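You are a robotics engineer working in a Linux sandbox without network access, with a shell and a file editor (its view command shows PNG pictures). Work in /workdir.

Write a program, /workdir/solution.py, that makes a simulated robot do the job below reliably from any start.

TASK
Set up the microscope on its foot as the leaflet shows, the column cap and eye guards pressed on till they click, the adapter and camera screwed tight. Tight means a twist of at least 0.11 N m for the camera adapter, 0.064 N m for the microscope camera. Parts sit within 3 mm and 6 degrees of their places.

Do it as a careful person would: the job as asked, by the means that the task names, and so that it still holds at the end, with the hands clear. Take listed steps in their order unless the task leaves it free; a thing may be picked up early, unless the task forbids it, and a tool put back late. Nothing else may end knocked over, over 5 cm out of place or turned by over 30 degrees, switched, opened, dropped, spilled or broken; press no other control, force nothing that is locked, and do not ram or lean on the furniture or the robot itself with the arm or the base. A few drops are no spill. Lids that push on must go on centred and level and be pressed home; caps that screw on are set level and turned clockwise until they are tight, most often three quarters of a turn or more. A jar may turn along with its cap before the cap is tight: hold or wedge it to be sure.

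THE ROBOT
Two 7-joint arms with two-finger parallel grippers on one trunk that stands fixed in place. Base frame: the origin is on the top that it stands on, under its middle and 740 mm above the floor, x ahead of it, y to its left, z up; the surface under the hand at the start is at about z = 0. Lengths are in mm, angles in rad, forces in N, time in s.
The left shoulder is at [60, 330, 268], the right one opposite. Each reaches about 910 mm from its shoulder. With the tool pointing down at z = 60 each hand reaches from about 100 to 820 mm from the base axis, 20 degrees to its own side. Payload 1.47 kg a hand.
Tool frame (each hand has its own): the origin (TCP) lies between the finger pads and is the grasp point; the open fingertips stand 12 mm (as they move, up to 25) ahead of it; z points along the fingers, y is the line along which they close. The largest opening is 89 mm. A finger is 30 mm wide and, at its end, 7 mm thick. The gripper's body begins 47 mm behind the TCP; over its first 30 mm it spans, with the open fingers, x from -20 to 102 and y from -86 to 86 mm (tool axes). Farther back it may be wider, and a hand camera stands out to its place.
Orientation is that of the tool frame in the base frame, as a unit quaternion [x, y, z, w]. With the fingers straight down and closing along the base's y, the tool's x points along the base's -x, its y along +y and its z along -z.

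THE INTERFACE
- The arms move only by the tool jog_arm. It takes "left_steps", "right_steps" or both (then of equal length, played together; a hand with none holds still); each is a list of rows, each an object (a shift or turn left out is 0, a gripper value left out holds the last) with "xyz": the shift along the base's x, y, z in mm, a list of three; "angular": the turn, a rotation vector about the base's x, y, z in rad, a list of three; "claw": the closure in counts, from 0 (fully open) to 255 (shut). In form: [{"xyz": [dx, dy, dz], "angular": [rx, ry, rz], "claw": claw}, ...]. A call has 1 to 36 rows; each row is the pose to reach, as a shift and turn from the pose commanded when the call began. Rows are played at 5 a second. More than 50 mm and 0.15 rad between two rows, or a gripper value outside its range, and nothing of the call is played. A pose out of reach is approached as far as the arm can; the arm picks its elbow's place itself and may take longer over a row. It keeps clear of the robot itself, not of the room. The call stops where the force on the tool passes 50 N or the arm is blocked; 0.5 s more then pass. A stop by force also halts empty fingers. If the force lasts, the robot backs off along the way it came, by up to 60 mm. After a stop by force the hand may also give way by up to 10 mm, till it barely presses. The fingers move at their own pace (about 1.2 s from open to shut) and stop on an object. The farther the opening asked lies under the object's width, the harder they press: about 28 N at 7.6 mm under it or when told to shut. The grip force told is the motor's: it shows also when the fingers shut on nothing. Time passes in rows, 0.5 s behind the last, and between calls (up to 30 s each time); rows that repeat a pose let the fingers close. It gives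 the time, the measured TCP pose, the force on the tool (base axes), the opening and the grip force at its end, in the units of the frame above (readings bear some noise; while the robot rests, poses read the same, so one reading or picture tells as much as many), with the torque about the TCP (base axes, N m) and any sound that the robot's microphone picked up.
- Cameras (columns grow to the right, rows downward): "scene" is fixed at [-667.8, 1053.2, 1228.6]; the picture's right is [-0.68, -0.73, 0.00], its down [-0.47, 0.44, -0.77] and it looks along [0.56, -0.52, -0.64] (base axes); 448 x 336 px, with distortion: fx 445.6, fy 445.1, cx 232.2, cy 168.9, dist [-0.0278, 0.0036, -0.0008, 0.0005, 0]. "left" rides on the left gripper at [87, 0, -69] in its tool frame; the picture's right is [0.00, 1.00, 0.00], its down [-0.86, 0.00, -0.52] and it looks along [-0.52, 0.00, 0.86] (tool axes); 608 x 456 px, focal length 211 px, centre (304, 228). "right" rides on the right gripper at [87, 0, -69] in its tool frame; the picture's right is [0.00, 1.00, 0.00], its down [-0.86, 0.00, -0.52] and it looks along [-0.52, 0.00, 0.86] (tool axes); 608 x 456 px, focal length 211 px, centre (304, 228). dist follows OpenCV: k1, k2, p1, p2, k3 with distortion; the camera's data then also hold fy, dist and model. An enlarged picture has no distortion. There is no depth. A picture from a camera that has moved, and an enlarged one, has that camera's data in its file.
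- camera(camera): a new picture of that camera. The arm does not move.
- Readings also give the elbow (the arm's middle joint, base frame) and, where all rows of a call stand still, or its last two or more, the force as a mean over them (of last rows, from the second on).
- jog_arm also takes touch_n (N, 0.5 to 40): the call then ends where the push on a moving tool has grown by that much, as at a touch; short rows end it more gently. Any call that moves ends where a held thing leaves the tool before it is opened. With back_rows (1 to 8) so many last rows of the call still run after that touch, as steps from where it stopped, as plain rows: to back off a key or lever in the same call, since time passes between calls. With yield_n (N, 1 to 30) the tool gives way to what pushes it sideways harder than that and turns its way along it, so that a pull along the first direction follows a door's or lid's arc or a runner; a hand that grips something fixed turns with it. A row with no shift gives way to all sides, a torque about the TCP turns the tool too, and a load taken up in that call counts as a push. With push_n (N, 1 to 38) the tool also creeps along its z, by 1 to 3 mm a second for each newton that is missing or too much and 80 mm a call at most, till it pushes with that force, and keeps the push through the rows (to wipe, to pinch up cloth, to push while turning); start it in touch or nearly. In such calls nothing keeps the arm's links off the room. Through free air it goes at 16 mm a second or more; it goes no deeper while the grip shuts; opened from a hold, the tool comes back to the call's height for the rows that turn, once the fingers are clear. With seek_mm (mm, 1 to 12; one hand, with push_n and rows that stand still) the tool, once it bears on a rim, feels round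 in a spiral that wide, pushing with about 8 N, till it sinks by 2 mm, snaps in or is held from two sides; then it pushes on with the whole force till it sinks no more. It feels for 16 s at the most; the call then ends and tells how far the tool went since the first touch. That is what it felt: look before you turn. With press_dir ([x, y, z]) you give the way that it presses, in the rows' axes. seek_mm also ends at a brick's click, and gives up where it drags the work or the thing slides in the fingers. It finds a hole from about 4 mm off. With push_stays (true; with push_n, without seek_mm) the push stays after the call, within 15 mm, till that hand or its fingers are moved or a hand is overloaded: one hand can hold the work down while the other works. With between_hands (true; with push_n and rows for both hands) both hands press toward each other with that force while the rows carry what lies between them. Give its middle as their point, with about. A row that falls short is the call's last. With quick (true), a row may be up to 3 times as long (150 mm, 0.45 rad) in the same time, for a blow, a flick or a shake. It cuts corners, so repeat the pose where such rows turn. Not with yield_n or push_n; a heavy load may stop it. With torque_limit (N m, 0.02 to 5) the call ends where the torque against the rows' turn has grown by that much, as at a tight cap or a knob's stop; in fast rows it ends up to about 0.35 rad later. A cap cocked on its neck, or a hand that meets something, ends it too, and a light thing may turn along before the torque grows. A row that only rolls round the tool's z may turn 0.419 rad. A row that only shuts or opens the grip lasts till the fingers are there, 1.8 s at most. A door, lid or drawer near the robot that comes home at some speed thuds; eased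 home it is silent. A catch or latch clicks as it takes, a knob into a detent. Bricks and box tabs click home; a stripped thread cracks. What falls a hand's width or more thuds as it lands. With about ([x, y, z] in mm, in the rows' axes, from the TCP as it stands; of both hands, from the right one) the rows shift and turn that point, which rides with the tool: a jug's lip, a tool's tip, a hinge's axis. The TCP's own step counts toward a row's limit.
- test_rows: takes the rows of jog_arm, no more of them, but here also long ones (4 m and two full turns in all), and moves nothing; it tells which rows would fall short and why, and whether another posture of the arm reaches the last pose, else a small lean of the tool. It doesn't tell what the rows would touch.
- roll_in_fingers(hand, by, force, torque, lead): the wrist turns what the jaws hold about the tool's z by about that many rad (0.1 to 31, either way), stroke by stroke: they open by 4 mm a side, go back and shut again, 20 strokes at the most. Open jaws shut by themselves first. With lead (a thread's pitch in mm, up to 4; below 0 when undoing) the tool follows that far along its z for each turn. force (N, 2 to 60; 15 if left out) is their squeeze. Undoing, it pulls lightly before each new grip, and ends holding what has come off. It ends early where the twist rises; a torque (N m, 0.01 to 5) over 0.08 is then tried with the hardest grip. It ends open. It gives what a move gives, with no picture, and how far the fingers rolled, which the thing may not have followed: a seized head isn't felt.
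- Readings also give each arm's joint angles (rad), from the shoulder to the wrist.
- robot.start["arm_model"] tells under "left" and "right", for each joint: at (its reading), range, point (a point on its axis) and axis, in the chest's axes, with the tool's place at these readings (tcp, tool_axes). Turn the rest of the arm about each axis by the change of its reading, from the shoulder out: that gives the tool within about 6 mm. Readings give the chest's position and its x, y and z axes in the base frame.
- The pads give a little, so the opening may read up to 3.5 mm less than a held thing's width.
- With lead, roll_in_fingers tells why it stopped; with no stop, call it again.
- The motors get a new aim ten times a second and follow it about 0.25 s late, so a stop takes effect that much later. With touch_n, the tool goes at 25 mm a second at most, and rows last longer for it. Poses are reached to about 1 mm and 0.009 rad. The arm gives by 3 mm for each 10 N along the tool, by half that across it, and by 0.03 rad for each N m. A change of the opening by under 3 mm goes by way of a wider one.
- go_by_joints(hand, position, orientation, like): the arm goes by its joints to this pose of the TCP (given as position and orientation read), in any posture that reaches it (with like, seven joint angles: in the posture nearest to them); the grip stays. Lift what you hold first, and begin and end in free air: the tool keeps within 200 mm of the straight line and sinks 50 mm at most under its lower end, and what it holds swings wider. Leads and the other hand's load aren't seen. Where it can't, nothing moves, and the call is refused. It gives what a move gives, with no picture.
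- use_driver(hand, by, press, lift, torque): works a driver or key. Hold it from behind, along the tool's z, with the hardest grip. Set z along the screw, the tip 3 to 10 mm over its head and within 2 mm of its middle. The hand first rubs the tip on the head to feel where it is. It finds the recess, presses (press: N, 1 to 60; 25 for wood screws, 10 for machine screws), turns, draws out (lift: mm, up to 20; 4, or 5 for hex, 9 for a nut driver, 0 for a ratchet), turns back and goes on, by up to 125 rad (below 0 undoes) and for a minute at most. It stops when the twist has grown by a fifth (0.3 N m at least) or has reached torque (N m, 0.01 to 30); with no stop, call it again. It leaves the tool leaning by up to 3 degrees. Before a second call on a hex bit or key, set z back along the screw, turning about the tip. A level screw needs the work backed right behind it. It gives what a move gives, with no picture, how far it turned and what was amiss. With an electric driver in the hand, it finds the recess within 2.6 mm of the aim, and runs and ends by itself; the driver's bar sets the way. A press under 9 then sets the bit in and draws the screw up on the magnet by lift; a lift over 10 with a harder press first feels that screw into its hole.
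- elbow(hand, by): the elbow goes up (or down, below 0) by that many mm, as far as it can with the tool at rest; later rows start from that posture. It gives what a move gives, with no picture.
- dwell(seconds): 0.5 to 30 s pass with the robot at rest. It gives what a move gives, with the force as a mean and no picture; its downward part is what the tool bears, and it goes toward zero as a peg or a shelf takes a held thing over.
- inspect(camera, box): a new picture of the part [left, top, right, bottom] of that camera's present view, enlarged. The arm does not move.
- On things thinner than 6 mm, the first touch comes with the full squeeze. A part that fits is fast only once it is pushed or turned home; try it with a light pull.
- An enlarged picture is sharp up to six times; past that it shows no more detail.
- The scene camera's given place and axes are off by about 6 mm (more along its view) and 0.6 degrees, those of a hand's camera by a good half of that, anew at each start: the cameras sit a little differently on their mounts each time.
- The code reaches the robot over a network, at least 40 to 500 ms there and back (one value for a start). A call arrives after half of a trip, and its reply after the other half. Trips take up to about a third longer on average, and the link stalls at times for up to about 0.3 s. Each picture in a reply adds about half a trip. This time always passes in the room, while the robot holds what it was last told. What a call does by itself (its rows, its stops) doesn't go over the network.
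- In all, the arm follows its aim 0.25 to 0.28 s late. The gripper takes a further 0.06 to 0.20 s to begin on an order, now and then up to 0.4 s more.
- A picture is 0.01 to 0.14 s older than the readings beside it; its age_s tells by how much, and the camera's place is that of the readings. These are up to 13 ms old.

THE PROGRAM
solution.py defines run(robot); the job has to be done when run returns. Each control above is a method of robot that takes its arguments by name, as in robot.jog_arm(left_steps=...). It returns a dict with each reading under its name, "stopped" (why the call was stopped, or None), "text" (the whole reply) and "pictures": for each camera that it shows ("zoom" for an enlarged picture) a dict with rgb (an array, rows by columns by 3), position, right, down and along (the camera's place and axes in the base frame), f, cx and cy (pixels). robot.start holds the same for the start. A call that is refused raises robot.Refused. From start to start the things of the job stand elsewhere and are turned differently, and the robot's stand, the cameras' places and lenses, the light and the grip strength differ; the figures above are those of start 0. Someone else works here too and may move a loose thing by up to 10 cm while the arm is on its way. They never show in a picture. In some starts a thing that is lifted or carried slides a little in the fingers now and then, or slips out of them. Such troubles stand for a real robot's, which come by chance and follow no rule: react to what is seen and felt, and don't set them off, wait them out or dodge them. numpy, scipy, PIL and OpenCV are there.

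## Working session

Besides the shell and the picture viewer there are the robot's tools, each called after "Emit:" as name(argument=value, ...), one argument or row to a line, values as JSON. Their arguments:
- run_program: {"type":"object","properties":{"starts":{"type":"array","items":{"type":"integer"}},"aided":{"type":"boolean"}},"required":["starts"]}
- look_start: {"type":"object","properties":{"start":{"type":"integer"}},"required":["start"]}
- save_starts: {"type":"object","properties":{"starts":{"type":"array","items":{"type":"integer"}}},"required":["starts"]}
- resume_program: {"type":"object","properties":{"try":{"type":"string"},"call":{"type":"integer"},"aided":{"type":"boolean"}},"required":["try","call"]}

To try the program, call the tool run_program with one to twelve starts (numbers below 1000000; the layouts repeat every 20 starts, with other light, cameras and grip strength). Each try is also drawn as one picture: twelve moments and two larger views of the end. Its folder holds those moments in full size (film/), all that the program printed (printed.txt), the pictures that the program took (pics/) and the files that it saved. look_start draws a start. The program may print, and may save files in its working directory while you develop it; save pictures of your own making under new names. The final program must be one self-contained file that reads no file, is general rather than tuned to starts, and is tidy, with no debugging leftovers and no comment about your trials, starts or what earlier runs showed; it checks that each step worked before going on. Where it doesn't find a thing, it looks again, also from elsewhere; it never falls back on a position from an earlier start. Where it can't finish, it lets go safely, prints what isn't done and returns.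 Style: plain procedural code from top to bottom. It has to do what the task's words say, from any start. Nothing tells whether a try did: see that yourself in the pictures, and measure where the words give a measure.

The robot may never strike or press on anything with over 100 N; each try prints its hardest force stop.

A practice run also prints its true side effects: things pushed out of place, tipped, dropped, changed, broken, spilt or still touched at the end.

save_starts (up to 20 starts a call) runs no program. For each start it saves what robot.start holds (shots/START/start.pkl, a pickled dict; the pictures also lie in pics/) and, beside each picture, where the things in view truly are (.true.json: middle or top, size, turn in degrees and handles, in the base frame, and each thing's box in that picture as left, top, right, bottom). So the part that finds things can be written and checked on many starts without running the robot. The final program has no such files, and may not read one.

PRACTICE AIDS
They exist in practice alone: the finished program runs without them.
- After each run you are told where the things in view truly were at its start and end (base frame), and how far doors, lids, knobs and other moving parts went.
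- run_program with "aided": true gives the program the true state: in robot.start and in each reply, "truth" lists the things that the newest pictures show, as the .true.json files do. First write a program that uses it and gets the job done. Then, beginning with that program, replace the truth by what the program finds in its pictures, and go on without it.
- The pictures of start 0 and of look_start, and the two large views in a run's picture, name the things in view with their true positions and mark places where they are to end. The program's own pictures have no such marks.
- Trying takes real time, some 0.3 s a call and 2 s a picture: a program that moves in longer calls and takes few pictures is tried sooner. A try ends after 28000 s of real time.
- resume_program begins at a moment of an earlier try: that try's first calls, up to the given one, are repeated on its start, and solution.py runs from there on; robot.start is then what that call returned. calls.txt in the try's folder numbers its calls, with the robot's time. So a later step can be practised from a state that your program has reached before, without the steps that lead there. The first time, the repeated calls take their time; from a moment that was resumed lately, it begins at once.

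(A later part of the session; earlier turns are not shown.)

```bash
cd /workdir && grep -v "confirm\|identify\|recognise\|elbow\|True None" runs/037_start189/log.txt | cut -c1-150 | head -50
```

```text
11 t1136 STEP 16 camera 15:16:30 cpu 15 rss 196
11 t1136 PLAN camera 12.31 left [-11.7, 0.4, 20.0][88.3, 0.0, 90.0] (camera [339.9, -280.0, 23.0][179.9, 89.9, 90.0]) False
17 t1168 travel left [537.9, 15.4, 115.0][-12.4, 25.0, 177.6] False None [6.91, -4.15, 18.52] [0.38, 0.71, 0.21, 1.29, 0.02, 1.43, 0.35]
22 t1176 untangled left [239.9, 620.3, 419.9][90.0, 0.0, 179.8] [-0.98, -0.41, -0.03, 1.89, -0.01, 1.66, 0.56]
25 t1185 travel left [537.9, 15.4, 115.0][-12.4, 25.0, 177.6] False None [-1.79, 5.05, -12.58] [0.2, 1.01, 0.59, 0.99, -0.25, 1.72, 0.48]
25 t1185 PLAN camera 13.95 right [-21.0, -10.4, 20.0][88.3, 0.0, 90.0] (camera [320.0, 230.1, 23.0][89.9, 89.9, 90.0]) False
29 t1202 untangled left [239.7, 620.7, 419.1][90.0, 0.2, 179.7] [-1.0, -0.41, -0.02, 1.89, 0.0, 1.66, 0.56]
35 t1212 seen camera [538.4, 36.2, 28.6][175.6, 66.6, -84.4] 0.63 (1.68 1.73)
37 t1219 gripped [-0.15, -0.56, 0.34] 39.9 27.4 [-0.5, 0.1, 0.3]
42 t1228   held camera [-1.0, -0.8, 1.5][-0.8, 1.9, -0.0] 0.83
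43 t1232 set down camera [321.2, 230.4, 23.9][63.4, 89.7, 63.7] 1.0 stopped in row 12 (right hand): the force on the tool changed by as much as was as
45 t1235 PLAN camera 2.87 right [-11.0, -0.0, 22.0][0.0, 90.0, 0.0] None (46 46 [0.0, 0.0, 35.0][-90.0, 0.0, 180.0] [426.3, -14.1, 396.3][104.5, 43.1,
48 t1245 seen camera [320.2, 229.7, 23.0][89.6, 89.9, 90.2] 0.72 (0.37 0.43)
50 t1251 gripped [0.04, 0.03, -0.54] 46.2 27.3 [0.6, 0.3, 1.2]
59 t1277   held camera [-1.9, -0.3, 8.3][-0.3, 0.2, -0.2] 0.69
59 t1277   held camera [2.3, -2.9, 4.5][0.1, 6.6, 0.1] 0.58
66 t1298 HANDOVER True [0.6, -0.2, -0.9][-0.1, 0.1, -0.1] 
78 t1336   held camera [-0.4, 0.2, 6.9][0.0, 1.9, -0.2] 0.75
79 t1340 set down camera [340.6, -259.9, 0.3][0.2, 0.1, -0.1] 0.33 stopped in row 11 (left hand): the force on the tool changed by as much as was aske
81 t1342 PLAN camera 0.14 left [0.0, -0.0, 39.0][-0.0, 0.0, 180.0] None False
86 t1346 seen camera [341.0, -259.1, -0.0][-89.8, 0.0, -0.0] 0.87 (1.33 0.17)
89 t1354 gripped [0.31, 0.9, -0.28] 46.0 27.0 [-1.1, 0.1, 0.3]
93 t1360   held camera [-0.2, 0.5, -0.0][-0.0, 0.9, 0.3] 0.73
93 t1360   measured head [-0.9, -0.1, -0.3][0.7, 0.4, 0.6] 0.79
93 t1360   measured adapter [1.6, 0.0, -0.1][0.3, -0.2, -0.0] 0.86
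94 t1362 aligned [-0.3, 0.15, 10.25] [0.35, 0.61, -1.11] [0.02, -0.01, -0.05] 46.0 
95 t1364 touch [-0.28, 0.11, 3.35] [-0.27, 0.68, 0.08] [-0.02, -0.16, -0.01] 46.0 stopped in row 8 (left hand): the force on the tool changed by as mu
96 t1366 push [0.1, 0.24, 3.25] [-0.79, -2.53, 6.36] [-0.15, -0.09, -0.04] 46.0 
96 t1366 seek [0.1, 0.24, 3.25] [-0.79, -2.53, 6.36] [-0.15, -0.09, -0.04] 46.0 
98 t1372 turned 100.98 100.98 [395.8, 19.0, 303.9][163.1, 2.5, 179.6] [0.09, 0.29, -0.02] [-0.4, 2.7, 3.8] (0.35 -5.76) 
104 t1391 turned 178.85 279.83 [396.5, 17.9, 303.4][164.0, 2.7, 179.4] [-0.09, 0.3, 0.02] [0.8, 0.7, 5.6] (0.35 -5.76) 
110 t1412 turned 178.61 458.44 [397.5, 18.1, 303.4][165.2, 1.9, 179.9] [0.12, 0.21, 0.03] [-4.2, 1.3, 5.6] (0.35 -5.76) 
116 t1431 turned 178.85 637.29 [398.0, 18.2, 303.1][166.3, 1.7, 179.7] [0.23, 0.28, 0.04] [-4.5, 1.8, 7.0] (0.35 -5.76) 
122 t1450 turned 178.74 816.02 [397.9, 17.6, 302.5][167.7, 1.5, 179.4] [0.05, 0.01, 0.04] [-2.0, 1.5, 4.4] (0.35 -5.58) 
128 t1469 turned 178.84 994.87 [398.3, 18.0, 302.6][169.1, 1.6, 179.6] [-0.1, -0.12, 0.01] [-1.9, 0.5, 3.8] (0.35 -5.58) 
133 t1484 turned 72.92 1067.79 [397.0, 19.3, 302.8][-84.2, 1.3, -179.3] [0.06, -0.04, -0.07] [-0.8, 0.1, 0.7] (2.27 -3.66) stopped in row 17 (left han
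138 t1494 turned 1.71 1069.5 [396.5, 18.0, 303.1][94.2, 1.2, 178.9] [0.07, 0.03, -0.05] [0.3, 0.4, 0.7] (5.41 -0.7) stopped in row 3 (left hand): the 
138 t1494 RELEASE [397.5, 18.7, 264.4][94.4, 0.0, -0.9] 45.8 stopped in row 3 (left hand): the torque grew by the amount asked; the commanded pose is 
141 t1497   measured head [2.3, 1.2, 0.1][2.2, -0.2, -0.1] 0.75
141 t1497   measured adapter [-1.3, 0.1, -1.2][2.5, -0.2, 0.0] 0.77
141 t1497   seated camera [0.4, -0.1, 1.5][4.3, -0.1, -0.8] 0.9
143 t1505 END real 564 cpu 39 rss 196
```

```bash
cd /workdir && cp dev/final_v8.py solution.py && md5sum solution.py && ls src dev && wc -l src/*.py && diff -r src dev/src_v8
```

```text
a2c01144e320b70c7dd8d131cd0c1dd1  solution.py
dev:
a.py
base0.py
c1.py
c2.py
c3.py
c4.py
c5.py
c6.py
c7.py
c8.py
cal.py
cal2.py
cal3.py
cal4.py
calib.py
calls.py
cam189.npy
cams0.pkl
data.py
e1.py
e2.py
e3.py
e3b.py
e4.py
e5.py
e6.py
ed.py
ends.py
f189.py
f189b.py
f189c.py
f189d.py
final.sh
final_v8.py
g.py
geo.py
grid.py
h1.py
h2.py
hook.py
inv
inv.py
inv2.py
inv3.py
inv4.py
inv5.py
k1.py
keep189
layouts.pkl
lg.py
lint.py
ln.py
ln2.py
ln3.py
mc.py
mc_new.log
mc_new.txt
mc_old.log
mc_old.txt
mk.sh
models0.py
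old_core.py
oldik.py
ov.py
pics.py
r1.py
r2.py
r3.py
rc.py
rec.py
replay_old.py
rp.py
s1.py
s2.py
s3.py
s4.py
s5.py
s6.py
sheet.py
src_v1
src_v2
src_v3
src_v4
src_v5
src_v5a
src_v6
src_v7
src_v8
st.py
st1.py
st2.py
state189.pkl
state_18_268.pkl
sv.py
sv2.py
t_reach.py
t_survey.py
x1.py
x2.py
x3.py
x4.py
x5.py
x6.py
x7.py
x_189.py
x_bracket.py
x_drop.py
x_guard.py
x_post.py
x_reach.py
x_rests.py
x_under.py

src:
10_geometry.py
20_parts.py
25_arms.py
30_vision.py
50_room.py
60_plan.py
70_look.py
80_job.py
    87 src/10_geometry.py
   115 src/20_parts.py
   171 src/25_arms.py
   418 src/30_vision.py
   146 src/50_room.py
   359 src/60_plan.py
   334 src/70_look.py
   408 src/80_job.py
  2038 total
diff -r src/60_plan.py dev/src_v8/60_plan.py
36,43d35
< @functools.cache
< def core(kind):
<     """A slim block from one end of a part to the other, if both ends lie on its axis."""
<     length = corners(kind)[:, 2].max()
<     on_axis = distance_to(SHAPES[kind], np.outer([0, length], UP)).max() < 3
<     return [block('black', 10, length, 0.1, -5, 5, at=frame(z=length / 2, roll=90))] if on_axis else []
< 
< 
45c37
<     """The ways to pinch a part's blocks or its ends from above, however it lies, with the tool in the part's frame."""
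---
>     """The ways to pinch one of a part's blocks from above, however it lies, with the tool in the part's frame."""
47c39
<     for solid in SHAPES[kind] + core(kind):
---
>     for solid in SHAPES[kind]:
253,254d244
<         if abs(grip['tool'][2, 1]) > 0.9:       # a finger would cover the part's top
<             continue
310,315d299
< def plumb(hand, T, height):
<     """The highest pose straight over this one, below a height, for which the hand need not move aside."""
<     poses = (raised(hand, T, level) for level in np.arange(height - 20, T[2, 3], -20))
<     return next((pose for pose in poses if norm((pose - T)[:2, 3]) < 1), T)
< 
< 
358,359c342
<     rise, fall = plumb(hand, start, across[0][2, 3]), plumb(hand, goal, across[-1][2, 3])
<     return line(start, rise) + line(rise, across[0]) + across[1:] + line(across[-1], fall) + line(fall, goal)
---
>     return line(start, across[0]) + across[1:] + line(across[-1], goal)
diff -r src/80_job.py dev/src_v8/80_job.py
43,44d42
<         if 'force' in (readings['stopped'] or ''):
<             check_foot(robot)
```

```bash
cd /workdir && ls; ls tries 2>/dev/null | tail -40; cat dev/ends.py; cat dev/mk.sh; cat dev/final.sh
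```

```text
__pycache__
dev
pics
runs
shots
solution.py
src
start0
v
import sys, glob
from PIL import Image, ImageDraw
runs = sorted(glob.glob('/workdir/runs/%s_start*' % sys.argv[1]))
W, H = 520, 390
sheet = Image.new('RGB', (W * 3, H * ((len(runs) + 2) // 3)))
for k, r in enumerate(runs):
    f = sorted(glob.glob(r + '/film/*.png'))
    f = [x for x in f if 'end' not in x.split('/')[-1]] or f
    im = Image.open(f[int(sys.argv[2]) if len(sys.argv) > 2 else -1]).convert('RGB').resize((W, H))
    ImageDraw.Draw(im).text((4, 4), r.split('/')[-1], fill='red')
    sheet.paste(im, (k % 3 * W, k // 3 * H))
sheet.save('/workdir/v/ends_%s.png' % sys.argv[1])
#!/bin/bash
# mk.sh [state file] [stop at len(built)] [extra.py]
cd /workdir; { cat src/*.py; [ -n "$1" ] && echo "STATE = '/workdir/$1'"; [ -n "$2" ] && echo "STOP = $2"; [ -n "$3" ] && cat $3; cat dev/hook.py; } > solution.py; python -m py_compile solution.py && python -m pyflakes solution.py 2>/dev/null | head
#!/bin/bash
cd /workdir; cat src/*.py | grep -v '^ *note(' > solution.py; python -m py_compile solution.py && python -m pyflakes solution.py 2>/dev/null | head; grep -n "note\|said\|where(hand" solution.py | grep -v "np.where"; awk 'length($0)>120 {print FNR": "length($0)}' solution.py; wc -l solution.py
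```

```bash
cd /workdir && python dev/ends.py 034 && ls runs | tail -30 && ls runs/034_start183 && for r in runs/034_start*; do echo == $r; cat $r/printed.txt | tail -10; done
```

```text
030_start148
030_start149
030_start150
030_start151
030_start152
030_start155
031_start152
032_start161
032_start166
032_start168
032_start173
032_start174
032_start176
033_start162
033_start165
033_start177
033_start178
033_start179
033_start180
034_start183
034_start184
034_start187
034_start189
034_start190
034_start191
034_start192
034_start195
035_start189
036_start189
037_start189
calls.txt
film
film.png
pics
printed.txt
solution.py
== runs/034_start183
The microscope is set up.
== runs/034_start184
The microscope is set up.
== runs/034_start187
The microscope is set up.
== runs/034_start189
Not done: camera
== runs/034_start190
The microscope is set up.
== runs/034_start191
The microscope is set up.
== runs/034_start192
The microscope is set up.
== runs/034_start195
The microscope is set up.
```

```bash
cd /workdir && cat src/80_job.py
```

```text
# ------------------------------------------------------------------ handling

def shut_on(robot, hand, width):
    """Shuts the fingers. True if they met something of that width."""
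    grip_to(robot, hand, 0)
    return -4 < readings[hand + '_finger_gap'] - width < 3


def let_go(robot, hand, thing, way):
    """Opens the fingers a little and draws the hand back by way."""
    grip_to(robot, hand, min(89, max(thing['width'], readings[hand + '_finger_gap']) + 10))
    thing.pop('held', None)
    goal = shifted(measured(hand), way)
    play(robot, hand, line(measured(hand), goal, 15) + [goal])


def sighted(robot, hand, thing):
    """Measures a loose part from just above it; if it has gone, looks for it. True if it is much as it was thought."""
    kind, pose, support = identify(robot, hand, thing)
    note('seen', kind, pose, support, apart(pose, thing['pose']))
    if support < (0.42 if norm(carry(pose, middle(kind)) - centre_of(thing)) < 2 else SEEN):
        forget(thing)
        search(robot, thing['kind'], centre_of(thing), hand)
        return False
    if SYMMETRY[kind] > 4 and abs(pose[2, 2]) > 0.95:
        pose = pose @ frame(yaw=-np.degrees(turn_of(inv(thing['pose']) @ pose)[2]))
    distance, angle = apart(pose, thing['pose'])
    as_thought = kind == thing['kind'] and distance < 6 and angle < 10
    thing.update(kind=kind, pose=pose)
    return as_thought


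def take(robot, plan):
    """Goes to a part, grips it and lifts it; one that slides at once is put back. True if the hand holds it."""
    hand, thing = plan['hand'], plan['thing']
    kind, way = thing['kind'], way_out(thing)
    thing.update(pose=plan['start'], width=plan['width'])
    tool = thing['pose'] @ plan['tool']
    if not travel(robot, hand, shifted(tool, way), plan['gap']):
        failures.append((hand, tool))
        if 'force' in (readings['stopped'] or ''):
            check_foot(robot)
        return False
    settle(robot, hand, shifted(tool, way), 3)
    if 'way' not in thing and not sighted(robot, hand, thing):
        return False
    tool = thing['pose'] @ plan['tool']
    above = shifted(tool, way)
    if kind == 'board' and abs(thing['pose'][2, 3] - STAND) > 3:
        play(robot, hand, line(measured(hand), above) + line(above, shifted(tool, -2.5 * UP), 3), touch_n=3)
    elif play(robot, hand, line(measured(hand), above) + line(above, tool, 5), touch_n=6):
        settle(robot, hand, tool, 1.2)
    if apart(measured(hand), tool)[0] < 4 and shut_on(robot, hand, plan['width']):
        gap, thing['held'] = readings[hand + '_finger_gap'], inv(measured(hand)) @ thing['pose']
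        thing['held'][1, 3] = inv(plan['tool'])[1, 3]
        note('gripped', measured(hand)[:3, 3] - tool[:3, 3], readings[hand + '_finger_gap'], readings[hand + '_grasp_force'], np.array(readings[hand + '_ft_force']))
        play(robot, hand, line(tool, shifted(tool, thing.pop('way', 30 * UP)), 10))
        if readings[hand + '_finger_gap'] > gap - 1.5:
            return True
        if holding(hand, thing):
            play(robot, hand, line(measured(hand), tool, 3), touch_n=3)
    note('MISSED', kind, readings['stopped'], measured(hand)[:3, 3] - tool[:3, 3], readings[hand + '_finger_gap'])
    failures.extend([(hand, tool), (kind, plan['tool'])])
    let_go(robot, hand, thing, (above - measured(hand))[:3, 3])
    thing.pop('way', None)
    return False


def set_down(robot, hand, thing, pose):
    """Stands a held part on the table in a pose, feeling for the table. True if it did."""
    if not travel(robot, hand, shifted(pose, [0, 0, 35]) @ inv(thing['held']), load=thing):
        failures.append((hand, pose @ inv(thing['held'])))
        return False
    play(robot, hand, [measured(hand)])
    measure_held(look(robot, hand, bounds(thing['kind'], measured(hand) @ thing['held'], 6)), thing)
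    above, below = (shifted(pose, [0, 0, z]) @ inv(thing['held']) for z in (20, -4))
    play(robot, hand, line(measured(hand), above, 8) + line(above, below, 2.5), touch_n=4)
    note('set down', thing['kind'], measured(hand) @ thing['held'], measured(hand)[2, 3] - below[2, 3] - 4, said())
    if not holding(hand, thing):
        return False
    if measured(hand)[2, 3] > below[2, 3] + 16:
        failures.append((hand, below))
        room['clutter'][norm(GRID - carry(pose, middle(thing['kind']))[:2]) < 40] = 30
        return False
    thing['pose'] = pose
    let_go(robot, hand, thing, -50 * measured(hand)[:3, 2])
    return True


def put_aside(robot, hand, thing):
    """Sets a held part on a free spot, the same way up; failing that, lowers it till it touches something."""
    thing['pose'] = measured(hand) @ thing['held']
    for place in free_spots(thing):
        if holding(hand, thing):
            poses = resting_at(thing, place)
            _, k = best_stance(hand, poses @ inv(thing['held']), thing['width'] + 10, 40 * UP, all_but(thing), 12)
            if k is not None:
                set_down(robot, hand, thing, poses[k])
    if holding(hand, thing):
        play(robot, hand, line(measured(hand), shifted(measured(hand), -measured(hand)[2, 3] * UP), 5), touch_n=3)


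def retrace(robot, hand, way):
    """Takes a hand back to the start of the way that it came in by."""
    nearest = np.argmin([sum(apart(measured(hand), pose)) for pose in way])
    play(robot, hand, way[nearest::-1])


def hand_over(robot, plan):
    """Passes a part to the other hand, which takes it by its top. Gives the hand that has it then."""
    giver, taker, thing, second = plan['hand'], other_hand(plan['hand']), plan['thing'], plan['second']
    tool = plan['end'] @ plan['tool']
    ways = {giver: offering(giver, tool)}
    ways[giver] += line(ways[giver][-1], tool, 25)
    if not travel(robot, giver, ways[giver][0], load=thing):
        return giver
    if play(robot, giver, ways[giver] + [tool]) and holding(giver, thing):
        thing['pose'] = measured(giver) @ thing['held']
        measure_held(look(robot, giver, bounds(thing['kind'], thing['pose'], 8)), thing)
        goal = thing['pose'] @ second['tool']
        ways[taker] = offering(taker, goal)
        if play(robot, taker, route(taker, ways[taker][0]) + ways[taker], min(89, second['width'] + 14)):
            ways[taker] += line(ways[taker][-1], goal, 5)
            if holding(giver, thing) and play(robot, taker, line(measured(taker), goal, 5), touch_n=4):
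                settle(robot, taker, goal, 1)
                if shut_on(robot, taker, second['width']):
                    thing.update(held=inv(measured(taker)) @ thing['pose'], width=second['width'])
                    giver, taker = taker, giver
        note('HANDOVER', giver != plan['hand'], inv(goal) @ measured(other_hand(plan['hand'])), said())
        grip_to(robot, taker, min(89, readings[taker + '_finger_gap'] + 14))
        retrace(robot, taker, ways[taker])
        park(robot, taker)
    if giver == plan['hand']:
        failures.extend([(giver, tool), (thing['kind'], second['tool'])])
    retrace(robot, giver, ways[giver])
    return giver


def clicked():
    """True if a click has been heard since this was last asked."""
    return 'snap' in readings.pop('heard', '')


def press(robot, hand, axis, force, **options):
    """Pushes against an axis' direction. True if a click was heard."""
    play(robot, hand, [measured(hand)] * 7, push_n=force, press_dir=(-axis).tolist(), **options)
    return clicked()


def screw_on(robot, hand, thing, step):
    """Turns a held part clockwise in strokes. True once it has run home and twice resisted with the step's torque."""
    resisted, total = False, 0
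    for _ in range(14):
        start = measured(hand)
        part = start @ thing['held']
        onward, _ = roll_left(hand)
        angles = np.arange(0.05, 0.8, 0.05) if resisted else np.arange(0.08, min(np.pi, onward - 0.3), 0.08)
        poses = [part @ frame(yaw=-np.degrees(angle)) @ inv(thing['held']) for angle in angles]
        play(robot, hand, poses, push_n=5, torque_limit=step['torque'])
        total += apart(start, measured(hand))[1]
        note('turned', apart(start, measured(hand))[1], total, measured(hand), np.array(readings[hand + '_wrist_torque']), np.array(readings[hand + '_ft_force']), roll_left(hand), said())
        stopped = 'torque' in (readings['stopped'] or '')
        if stopped and resisted and total > 270:
            return True
        resisted = stopped
        grip_to(robot, hand, 72)
        part = measured(hand) @ thing['held']
        onward, back = roll_left(hand)
        quarters = min(np.pi * (onward < 3.5), -back - 0.3) // (np.pi / 2)
        angles = np.arange(0, 90 * quarters + 1, 7.5)
        play(robot, hand, [part @ frame(yaw=angle) @ inv(thing['held']) for angle in angles])
        grip_to(robot, hand, 0)
        if not holding(hand, thing):
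            break
    return False


def to_go(hand, thing, step):
    """How far a held part stands before the place where it is to be let go."""
    return (inv(seat_of(step)) @ measured(hand) @ thing['held'])[2, 3] - step.get('short', 0)


def work_in(robot, hand, thing, step):
    """Pushes a part that has met its seat further in, feeling for the way where it stalls. True if it clicked."""
    axis, click, stalls = seat_of(step)[:3, 2], False, 0
    while holding(hand, thing) and not click and to_go(hand, thing, step) > 1.2 and stalls < 2:
        before = to_go(hand, thing, step)
        if stalls == 0:
            guided = 6 < before < step['depth'] - 8
            click = press(robot, hand, axis, 8, **({'yield_n': 1} if guided else {}))
        elif before > 1.5 + step.get('thread', 0) and step['depth'] > 3:
            click = press(robot, hand, axis, step['force'], seek_mm=3)
        note('seek' if stalls else 'push', *where(hand, thing, step))
        stalls = stalls + 1 if to_go(hand, thing, step) > before - 1 else 0
    return click


def insert(robot, hand, thing, step):
    """Lowers a held part into its seat and presses or screws it home. True if it is."""
    axis, home = seat_of(step)[:3, 2], seat_of(step) @ inv(thing['held'])
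    start, entered, stop = (shifted(home, axis * z)
                            for z in (step['depth'] + 3.5, step['depth'] - 5, step.get('short', -3)))
    play(robot, hand, line(measured(hand), start, 6))
    settle(robot, hand, start, 0.7)
    note('aligned', *where(hand, thing, step))
    readings.pop('heard', None)
    play(robot, hand, line(start, entered, 1.5) + line(entered, stop, 5), touch_n=5)
    note('touch', *where(hand, thing, step))
    click = clicked() or work_in(robot, hand, thing, step)
    for force in (step['force'], step['force'] + 6):
        if 'click' in step and not click and holding(hand, thing):
            click = press(robot, hand, axis, force)
            note('press', *where(hand, thing, step))
    if not holding(hand, thing):
        return False
    if 'click' in step:
        return click
    if 'torque' in step:
        return to_go(hand, thing, step) < step['thread'] + 1.5 and screw_on(robot, hand, thing, step)
    if to_go(hand, thing, step) > 1.5:
        measure_held(look(robot, hand, bounds(thing['kind'], measured(hand) @ thing['held'], 6)), thing)
    return -3 < to_go(hand, thing, step) < 1.5


def put(robot, hand, thing, step):
    """Brings a held part to its place on the part that bears it, and fits it. True if that worked."""
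    lift = frame(z=step['depth'] + HOVER)
    if not travel(robot, hand, seat_of(step) @ lift @ inv(thing['held']), load=thing):
        return False
    for _ in range(3):
        play(robot, hand, [measured(hand)])
        thing['pose'] = measured(hand) @ thing['held']
        mouth = carry(seat_of(step) @ lift, corners(thing['kind']) * [1.4, 1.4, 0] - [0, 0, 30])
        view = look(robot, hand, np.vstack([bounds(thing['kind'], thing['pose'], 3), mouth]))
        if not (holding(hand, thing) and measure_held(view, thing) and measure_fitted(view, built[step['on']])):
            break
        if insert(robot, hand, thing, step):
            return True
        if not holding(hand, thing):
            break
        rise = step['depth'] + HOVER - step.get('short', 0) - to_go(hand, thing, step)
        play(robot, hand, line(measured(hand), shifted(measured(hand), seat_of(step)[:3, 2] * rise), 5), yield_n=1)
    return False


def in_place(thing, seat, slack):
    """True if a part lies within slack mm and twice as many degrees of its seat."""
    off, point = inv(seat) @ thing['pose'], middle(thing['kind'])
    lean = np.degrees(np.arccos(min(off[2, 2], 1)))
    angle = lean if SYMMETRY[thing['kind']] > 2 else apart(seat, thing['pose'])[1]
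    return norm(carry(off, point) - point) < slack and angle < 2 * slack


def seated(robot, hand, thing, step, last, slack):
    """Looks at a seat after the hand has left it, and again from another side unless the part sits home.

    Gives whether it does, or None if it isn't seen there.
    """
    verdict = None
    for again in (False, True):
        hand = look_at(robot, HANDS, seat_of(step)[:3, 3], [measured(hand)]) if again else hand
        if hand and not verdict:
            view = look(robot, hand, np.vstack([bounds(thing['kind'], seat_of(step), 8), bounds(thing['kind'], last)]))
            thing['pose'] = thing['pose'] if verdict is False else seat_of(step)
            measure_fitted(view, built[step['on']])
            if measure_seated(view, thing, step):
                verdict = in_place(thing, seat_of(step), slack)
        if verdict:
            break
    return verdict


def check_foot(robot):
    """Makes sure that the foot stands where it is thought to, and finds it again if not."""
    foot = built[0]
    hand = look_at(robot, HANDS, centre_of(foot), [])
    if hand and not measure_fitted(look(robot, hand, bounds('foot', foot['pose'], 5)), foot):
        search(robot, 'foot', centre_of(foot), hand)


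def next_carry(robot, step):
    """The easiest carry toward a step that the arm can really make, or None."""
    for _ in range(20):
        plan = plan_step(step)
        note('PLAN', step['kind'], plan['cost'], plan.get('hand'), plan.get('tool'), plan.get('relay') and (plan['thing']['kind'], plan['end']), 'second' in plan and (plan['width'], plan['second']['width'], plan['second']['tool'], plan['end']))
        if 'hand' not in plan:
            break
        stops = [] if 'second' in plan else [(plan['end'], plan['way_in'])]
        stops.append((plan['start'], way_out(plan['thing'])))
        if all(reachable(robot, plan['hand'], pose @ plan['tool'], way, plan['gap']) for pose, way in stops):
            return plan
    return None


def carry_out(robot, plan, step):
    """Makes one planned carry and sees what came of it. True if the step's part then sits in its place."""
    hand, thing, fitted = plan['hand'], plan['thing'], False
    if 'second' in plan:
        hand = hand_over(robot, plan)
    elif 'relay' in plan:
        set_down(robot, hand, thing, plan['end'])
    else:
        fitted = put(robot, hand, thing, step)
    if not fitted and holding(hand, thing):
        failures.append((hand, plan['end'] @ plan['tool']))
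        put_aside(robot, hand, thing)
        if 'held' not in thing and 'second' not in plan:
            check_foot(robot)
    if 'held' not in thing:
        return False
    last = measured(hand) @ thing['held']
    note('RELEASE' if fitted else 'LOST', last, readings[hand + '_finger_gap'], said())
    let_go(robot, hand, thing, 55 * (seat_of(step)[:3, 2] if fitted else UP))
    if thing['kind'] == step['kind'] and norm((last - seat_of(step))[:2, 3]) < 60:
        home = seated(robot, hand, thing, step, last, 4 if fitted else 2.5)
        fast = fitted if 'click' in step or 'torque' in step else home
        if fast:
            thing['on'] = built[step['on']]
            built.append(thing)
            return True
        if home is not None:
            return False
    forget(thing)
    search(robot, thing['kind'], last[:3, 3], hand)
    return False


def do_step(robot, step):
    """Fits the part of one step, trying again as things turn out. True if it sits in its place."""
    kind, puzzled = step['kind'], False
    failures.clear()
    for _ in range(12):
        if not loose(kind) and not search(robot, kind):
            break
        plan = next_carry(robot, step)
        if plan:
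            if take(robot, plan) and carry_out(robot, plan, step):
                return True
        elif puzzled:
            break
        else:
            puzzled, place = True, centre_of(loose(kind)[0])
            forget(loose(kind)[0])
            failures.clear()
            search(robot, kind, place)
    return False


# ------------------------------------------------------------------ the job

# The leaflet's steps after the foot: each part, the number of the step whose part bears it (the foot is 0), its seat
# on that part, how far before the seat the two first meet, and the push that brings it home. A part may have to click,
# or be screwed down a thread of so many mm to a torque. The sleeve slides the last of its way ('short') by itself,
# as the column would meet the gripper.
STEPS = [{'kind': 'clamp', 'on': 0, 'seat': frame(0, -15, 18), 'depth': 2, 'force': 10},
         {'kind': 'board', 'on': 1, 'seat': frame(z=12.5), 'depth': 2.5, 'force': 5},
         {'kind': 'lamp', 'on': 0, 'seat': frame(-64, -15, 18), 'depth': 13.3, 'force': 15},
         {'kind': 'lamp', 'on': 0, 'seat': frame(64, -15, 18, 180), 'depth': 13.3, 'force': 15},
         {'kind': 'column', 'on': 0, 'seat': frame(0, 80, 18), 'depth': 60, 'force': 15},
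         {'kind': 'sleeve', 'on': 5, 'seat': frame(z=60), 'depth': 134, 'force': 10, 'short': 48},
         {'kind': 'bracket', 'on': 5, 'seat': frame(z=96), 'depth': 98, 'force': 15},
         {'kind': 'cap', 'on': 5, 'seat': frame(z=186), 'depth': 8, 'force': 20, 'click': True},
         {'kind': 'zoom', 'on': 7, 'seat': frame(0, -95, -11.7), 'depth': 30, 'force': 12},
         {'kind': 'head', 'on': 9, 'seat': frame(z=83), 'depth': 13, 'force': 12},
         {'kind': 'eyepiece', 'on': 10, 'seat': TUBES[0] @ frame(z=-20), 'depth': 20, 'force': 12},
         {'kind': 'eyepiece', 'on': 10, 'seat': TUBES[1] @ frame(z=-20), 'depth': 20, 'force': 12},
         {'kind': 'guard', 'on': 11, 'seat': frame(z=44), 'depth': 5, 'force': 16, 'click': True},
         {'kind': 'guard', 'on': 12, 'seat': frame(z=44), 'depth': 5, 'force': 16, 'click': True},
         {'kind': 'adapter', 'on': 10, 'seat': frame(0, 22.4, 50), 'depth': 5, 'force': 8, 'thread': 3, 'torque': 0.15},
         {'kind': 'camera', 'on': 15, 'seat': frame(z=27.4, yaw=-4), 'depth': 7.1, 'force': 8, 'thread': 3,
          'torque': 0.09}]


def clear_hands(robot):
    """Puts down whatever a hand still holds, and parks both."""
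    for hand in sorted(HANDS, key=parked):
        for thing in loose():
            if holding(hand, thing):
                put_aside(robot, hand, thing)
        park(robot, hand)


def assemble(robot):
    """Finds the parts and fits one after the other, as far as that works."""
    if not get_to_know(robot):
        return
    for kind in filter(wanted, SHAPES):
        search(robot, kind)
    for step in STEPS:
        if not do_step(robot, step):
            return


def run(robot):
    for store in (readings, mounts, table_tints, things, built, room, failures):
        store.clear()
    readings.update(robot.start)
    mounts.update(left=MOUNT, right=MOUNT)
    try:
        assemble(robot)
    except robot.Refused as reason:
        print('The robot refused a call:', reason)
    if built:
        clear_hands(robot)
    undone = (['foot'] + [step['kind'] for step in STEPS])[len(built):]
    print('Not done: ' + ', '.join(undone) if undone else 'The microscope is set up.')
```

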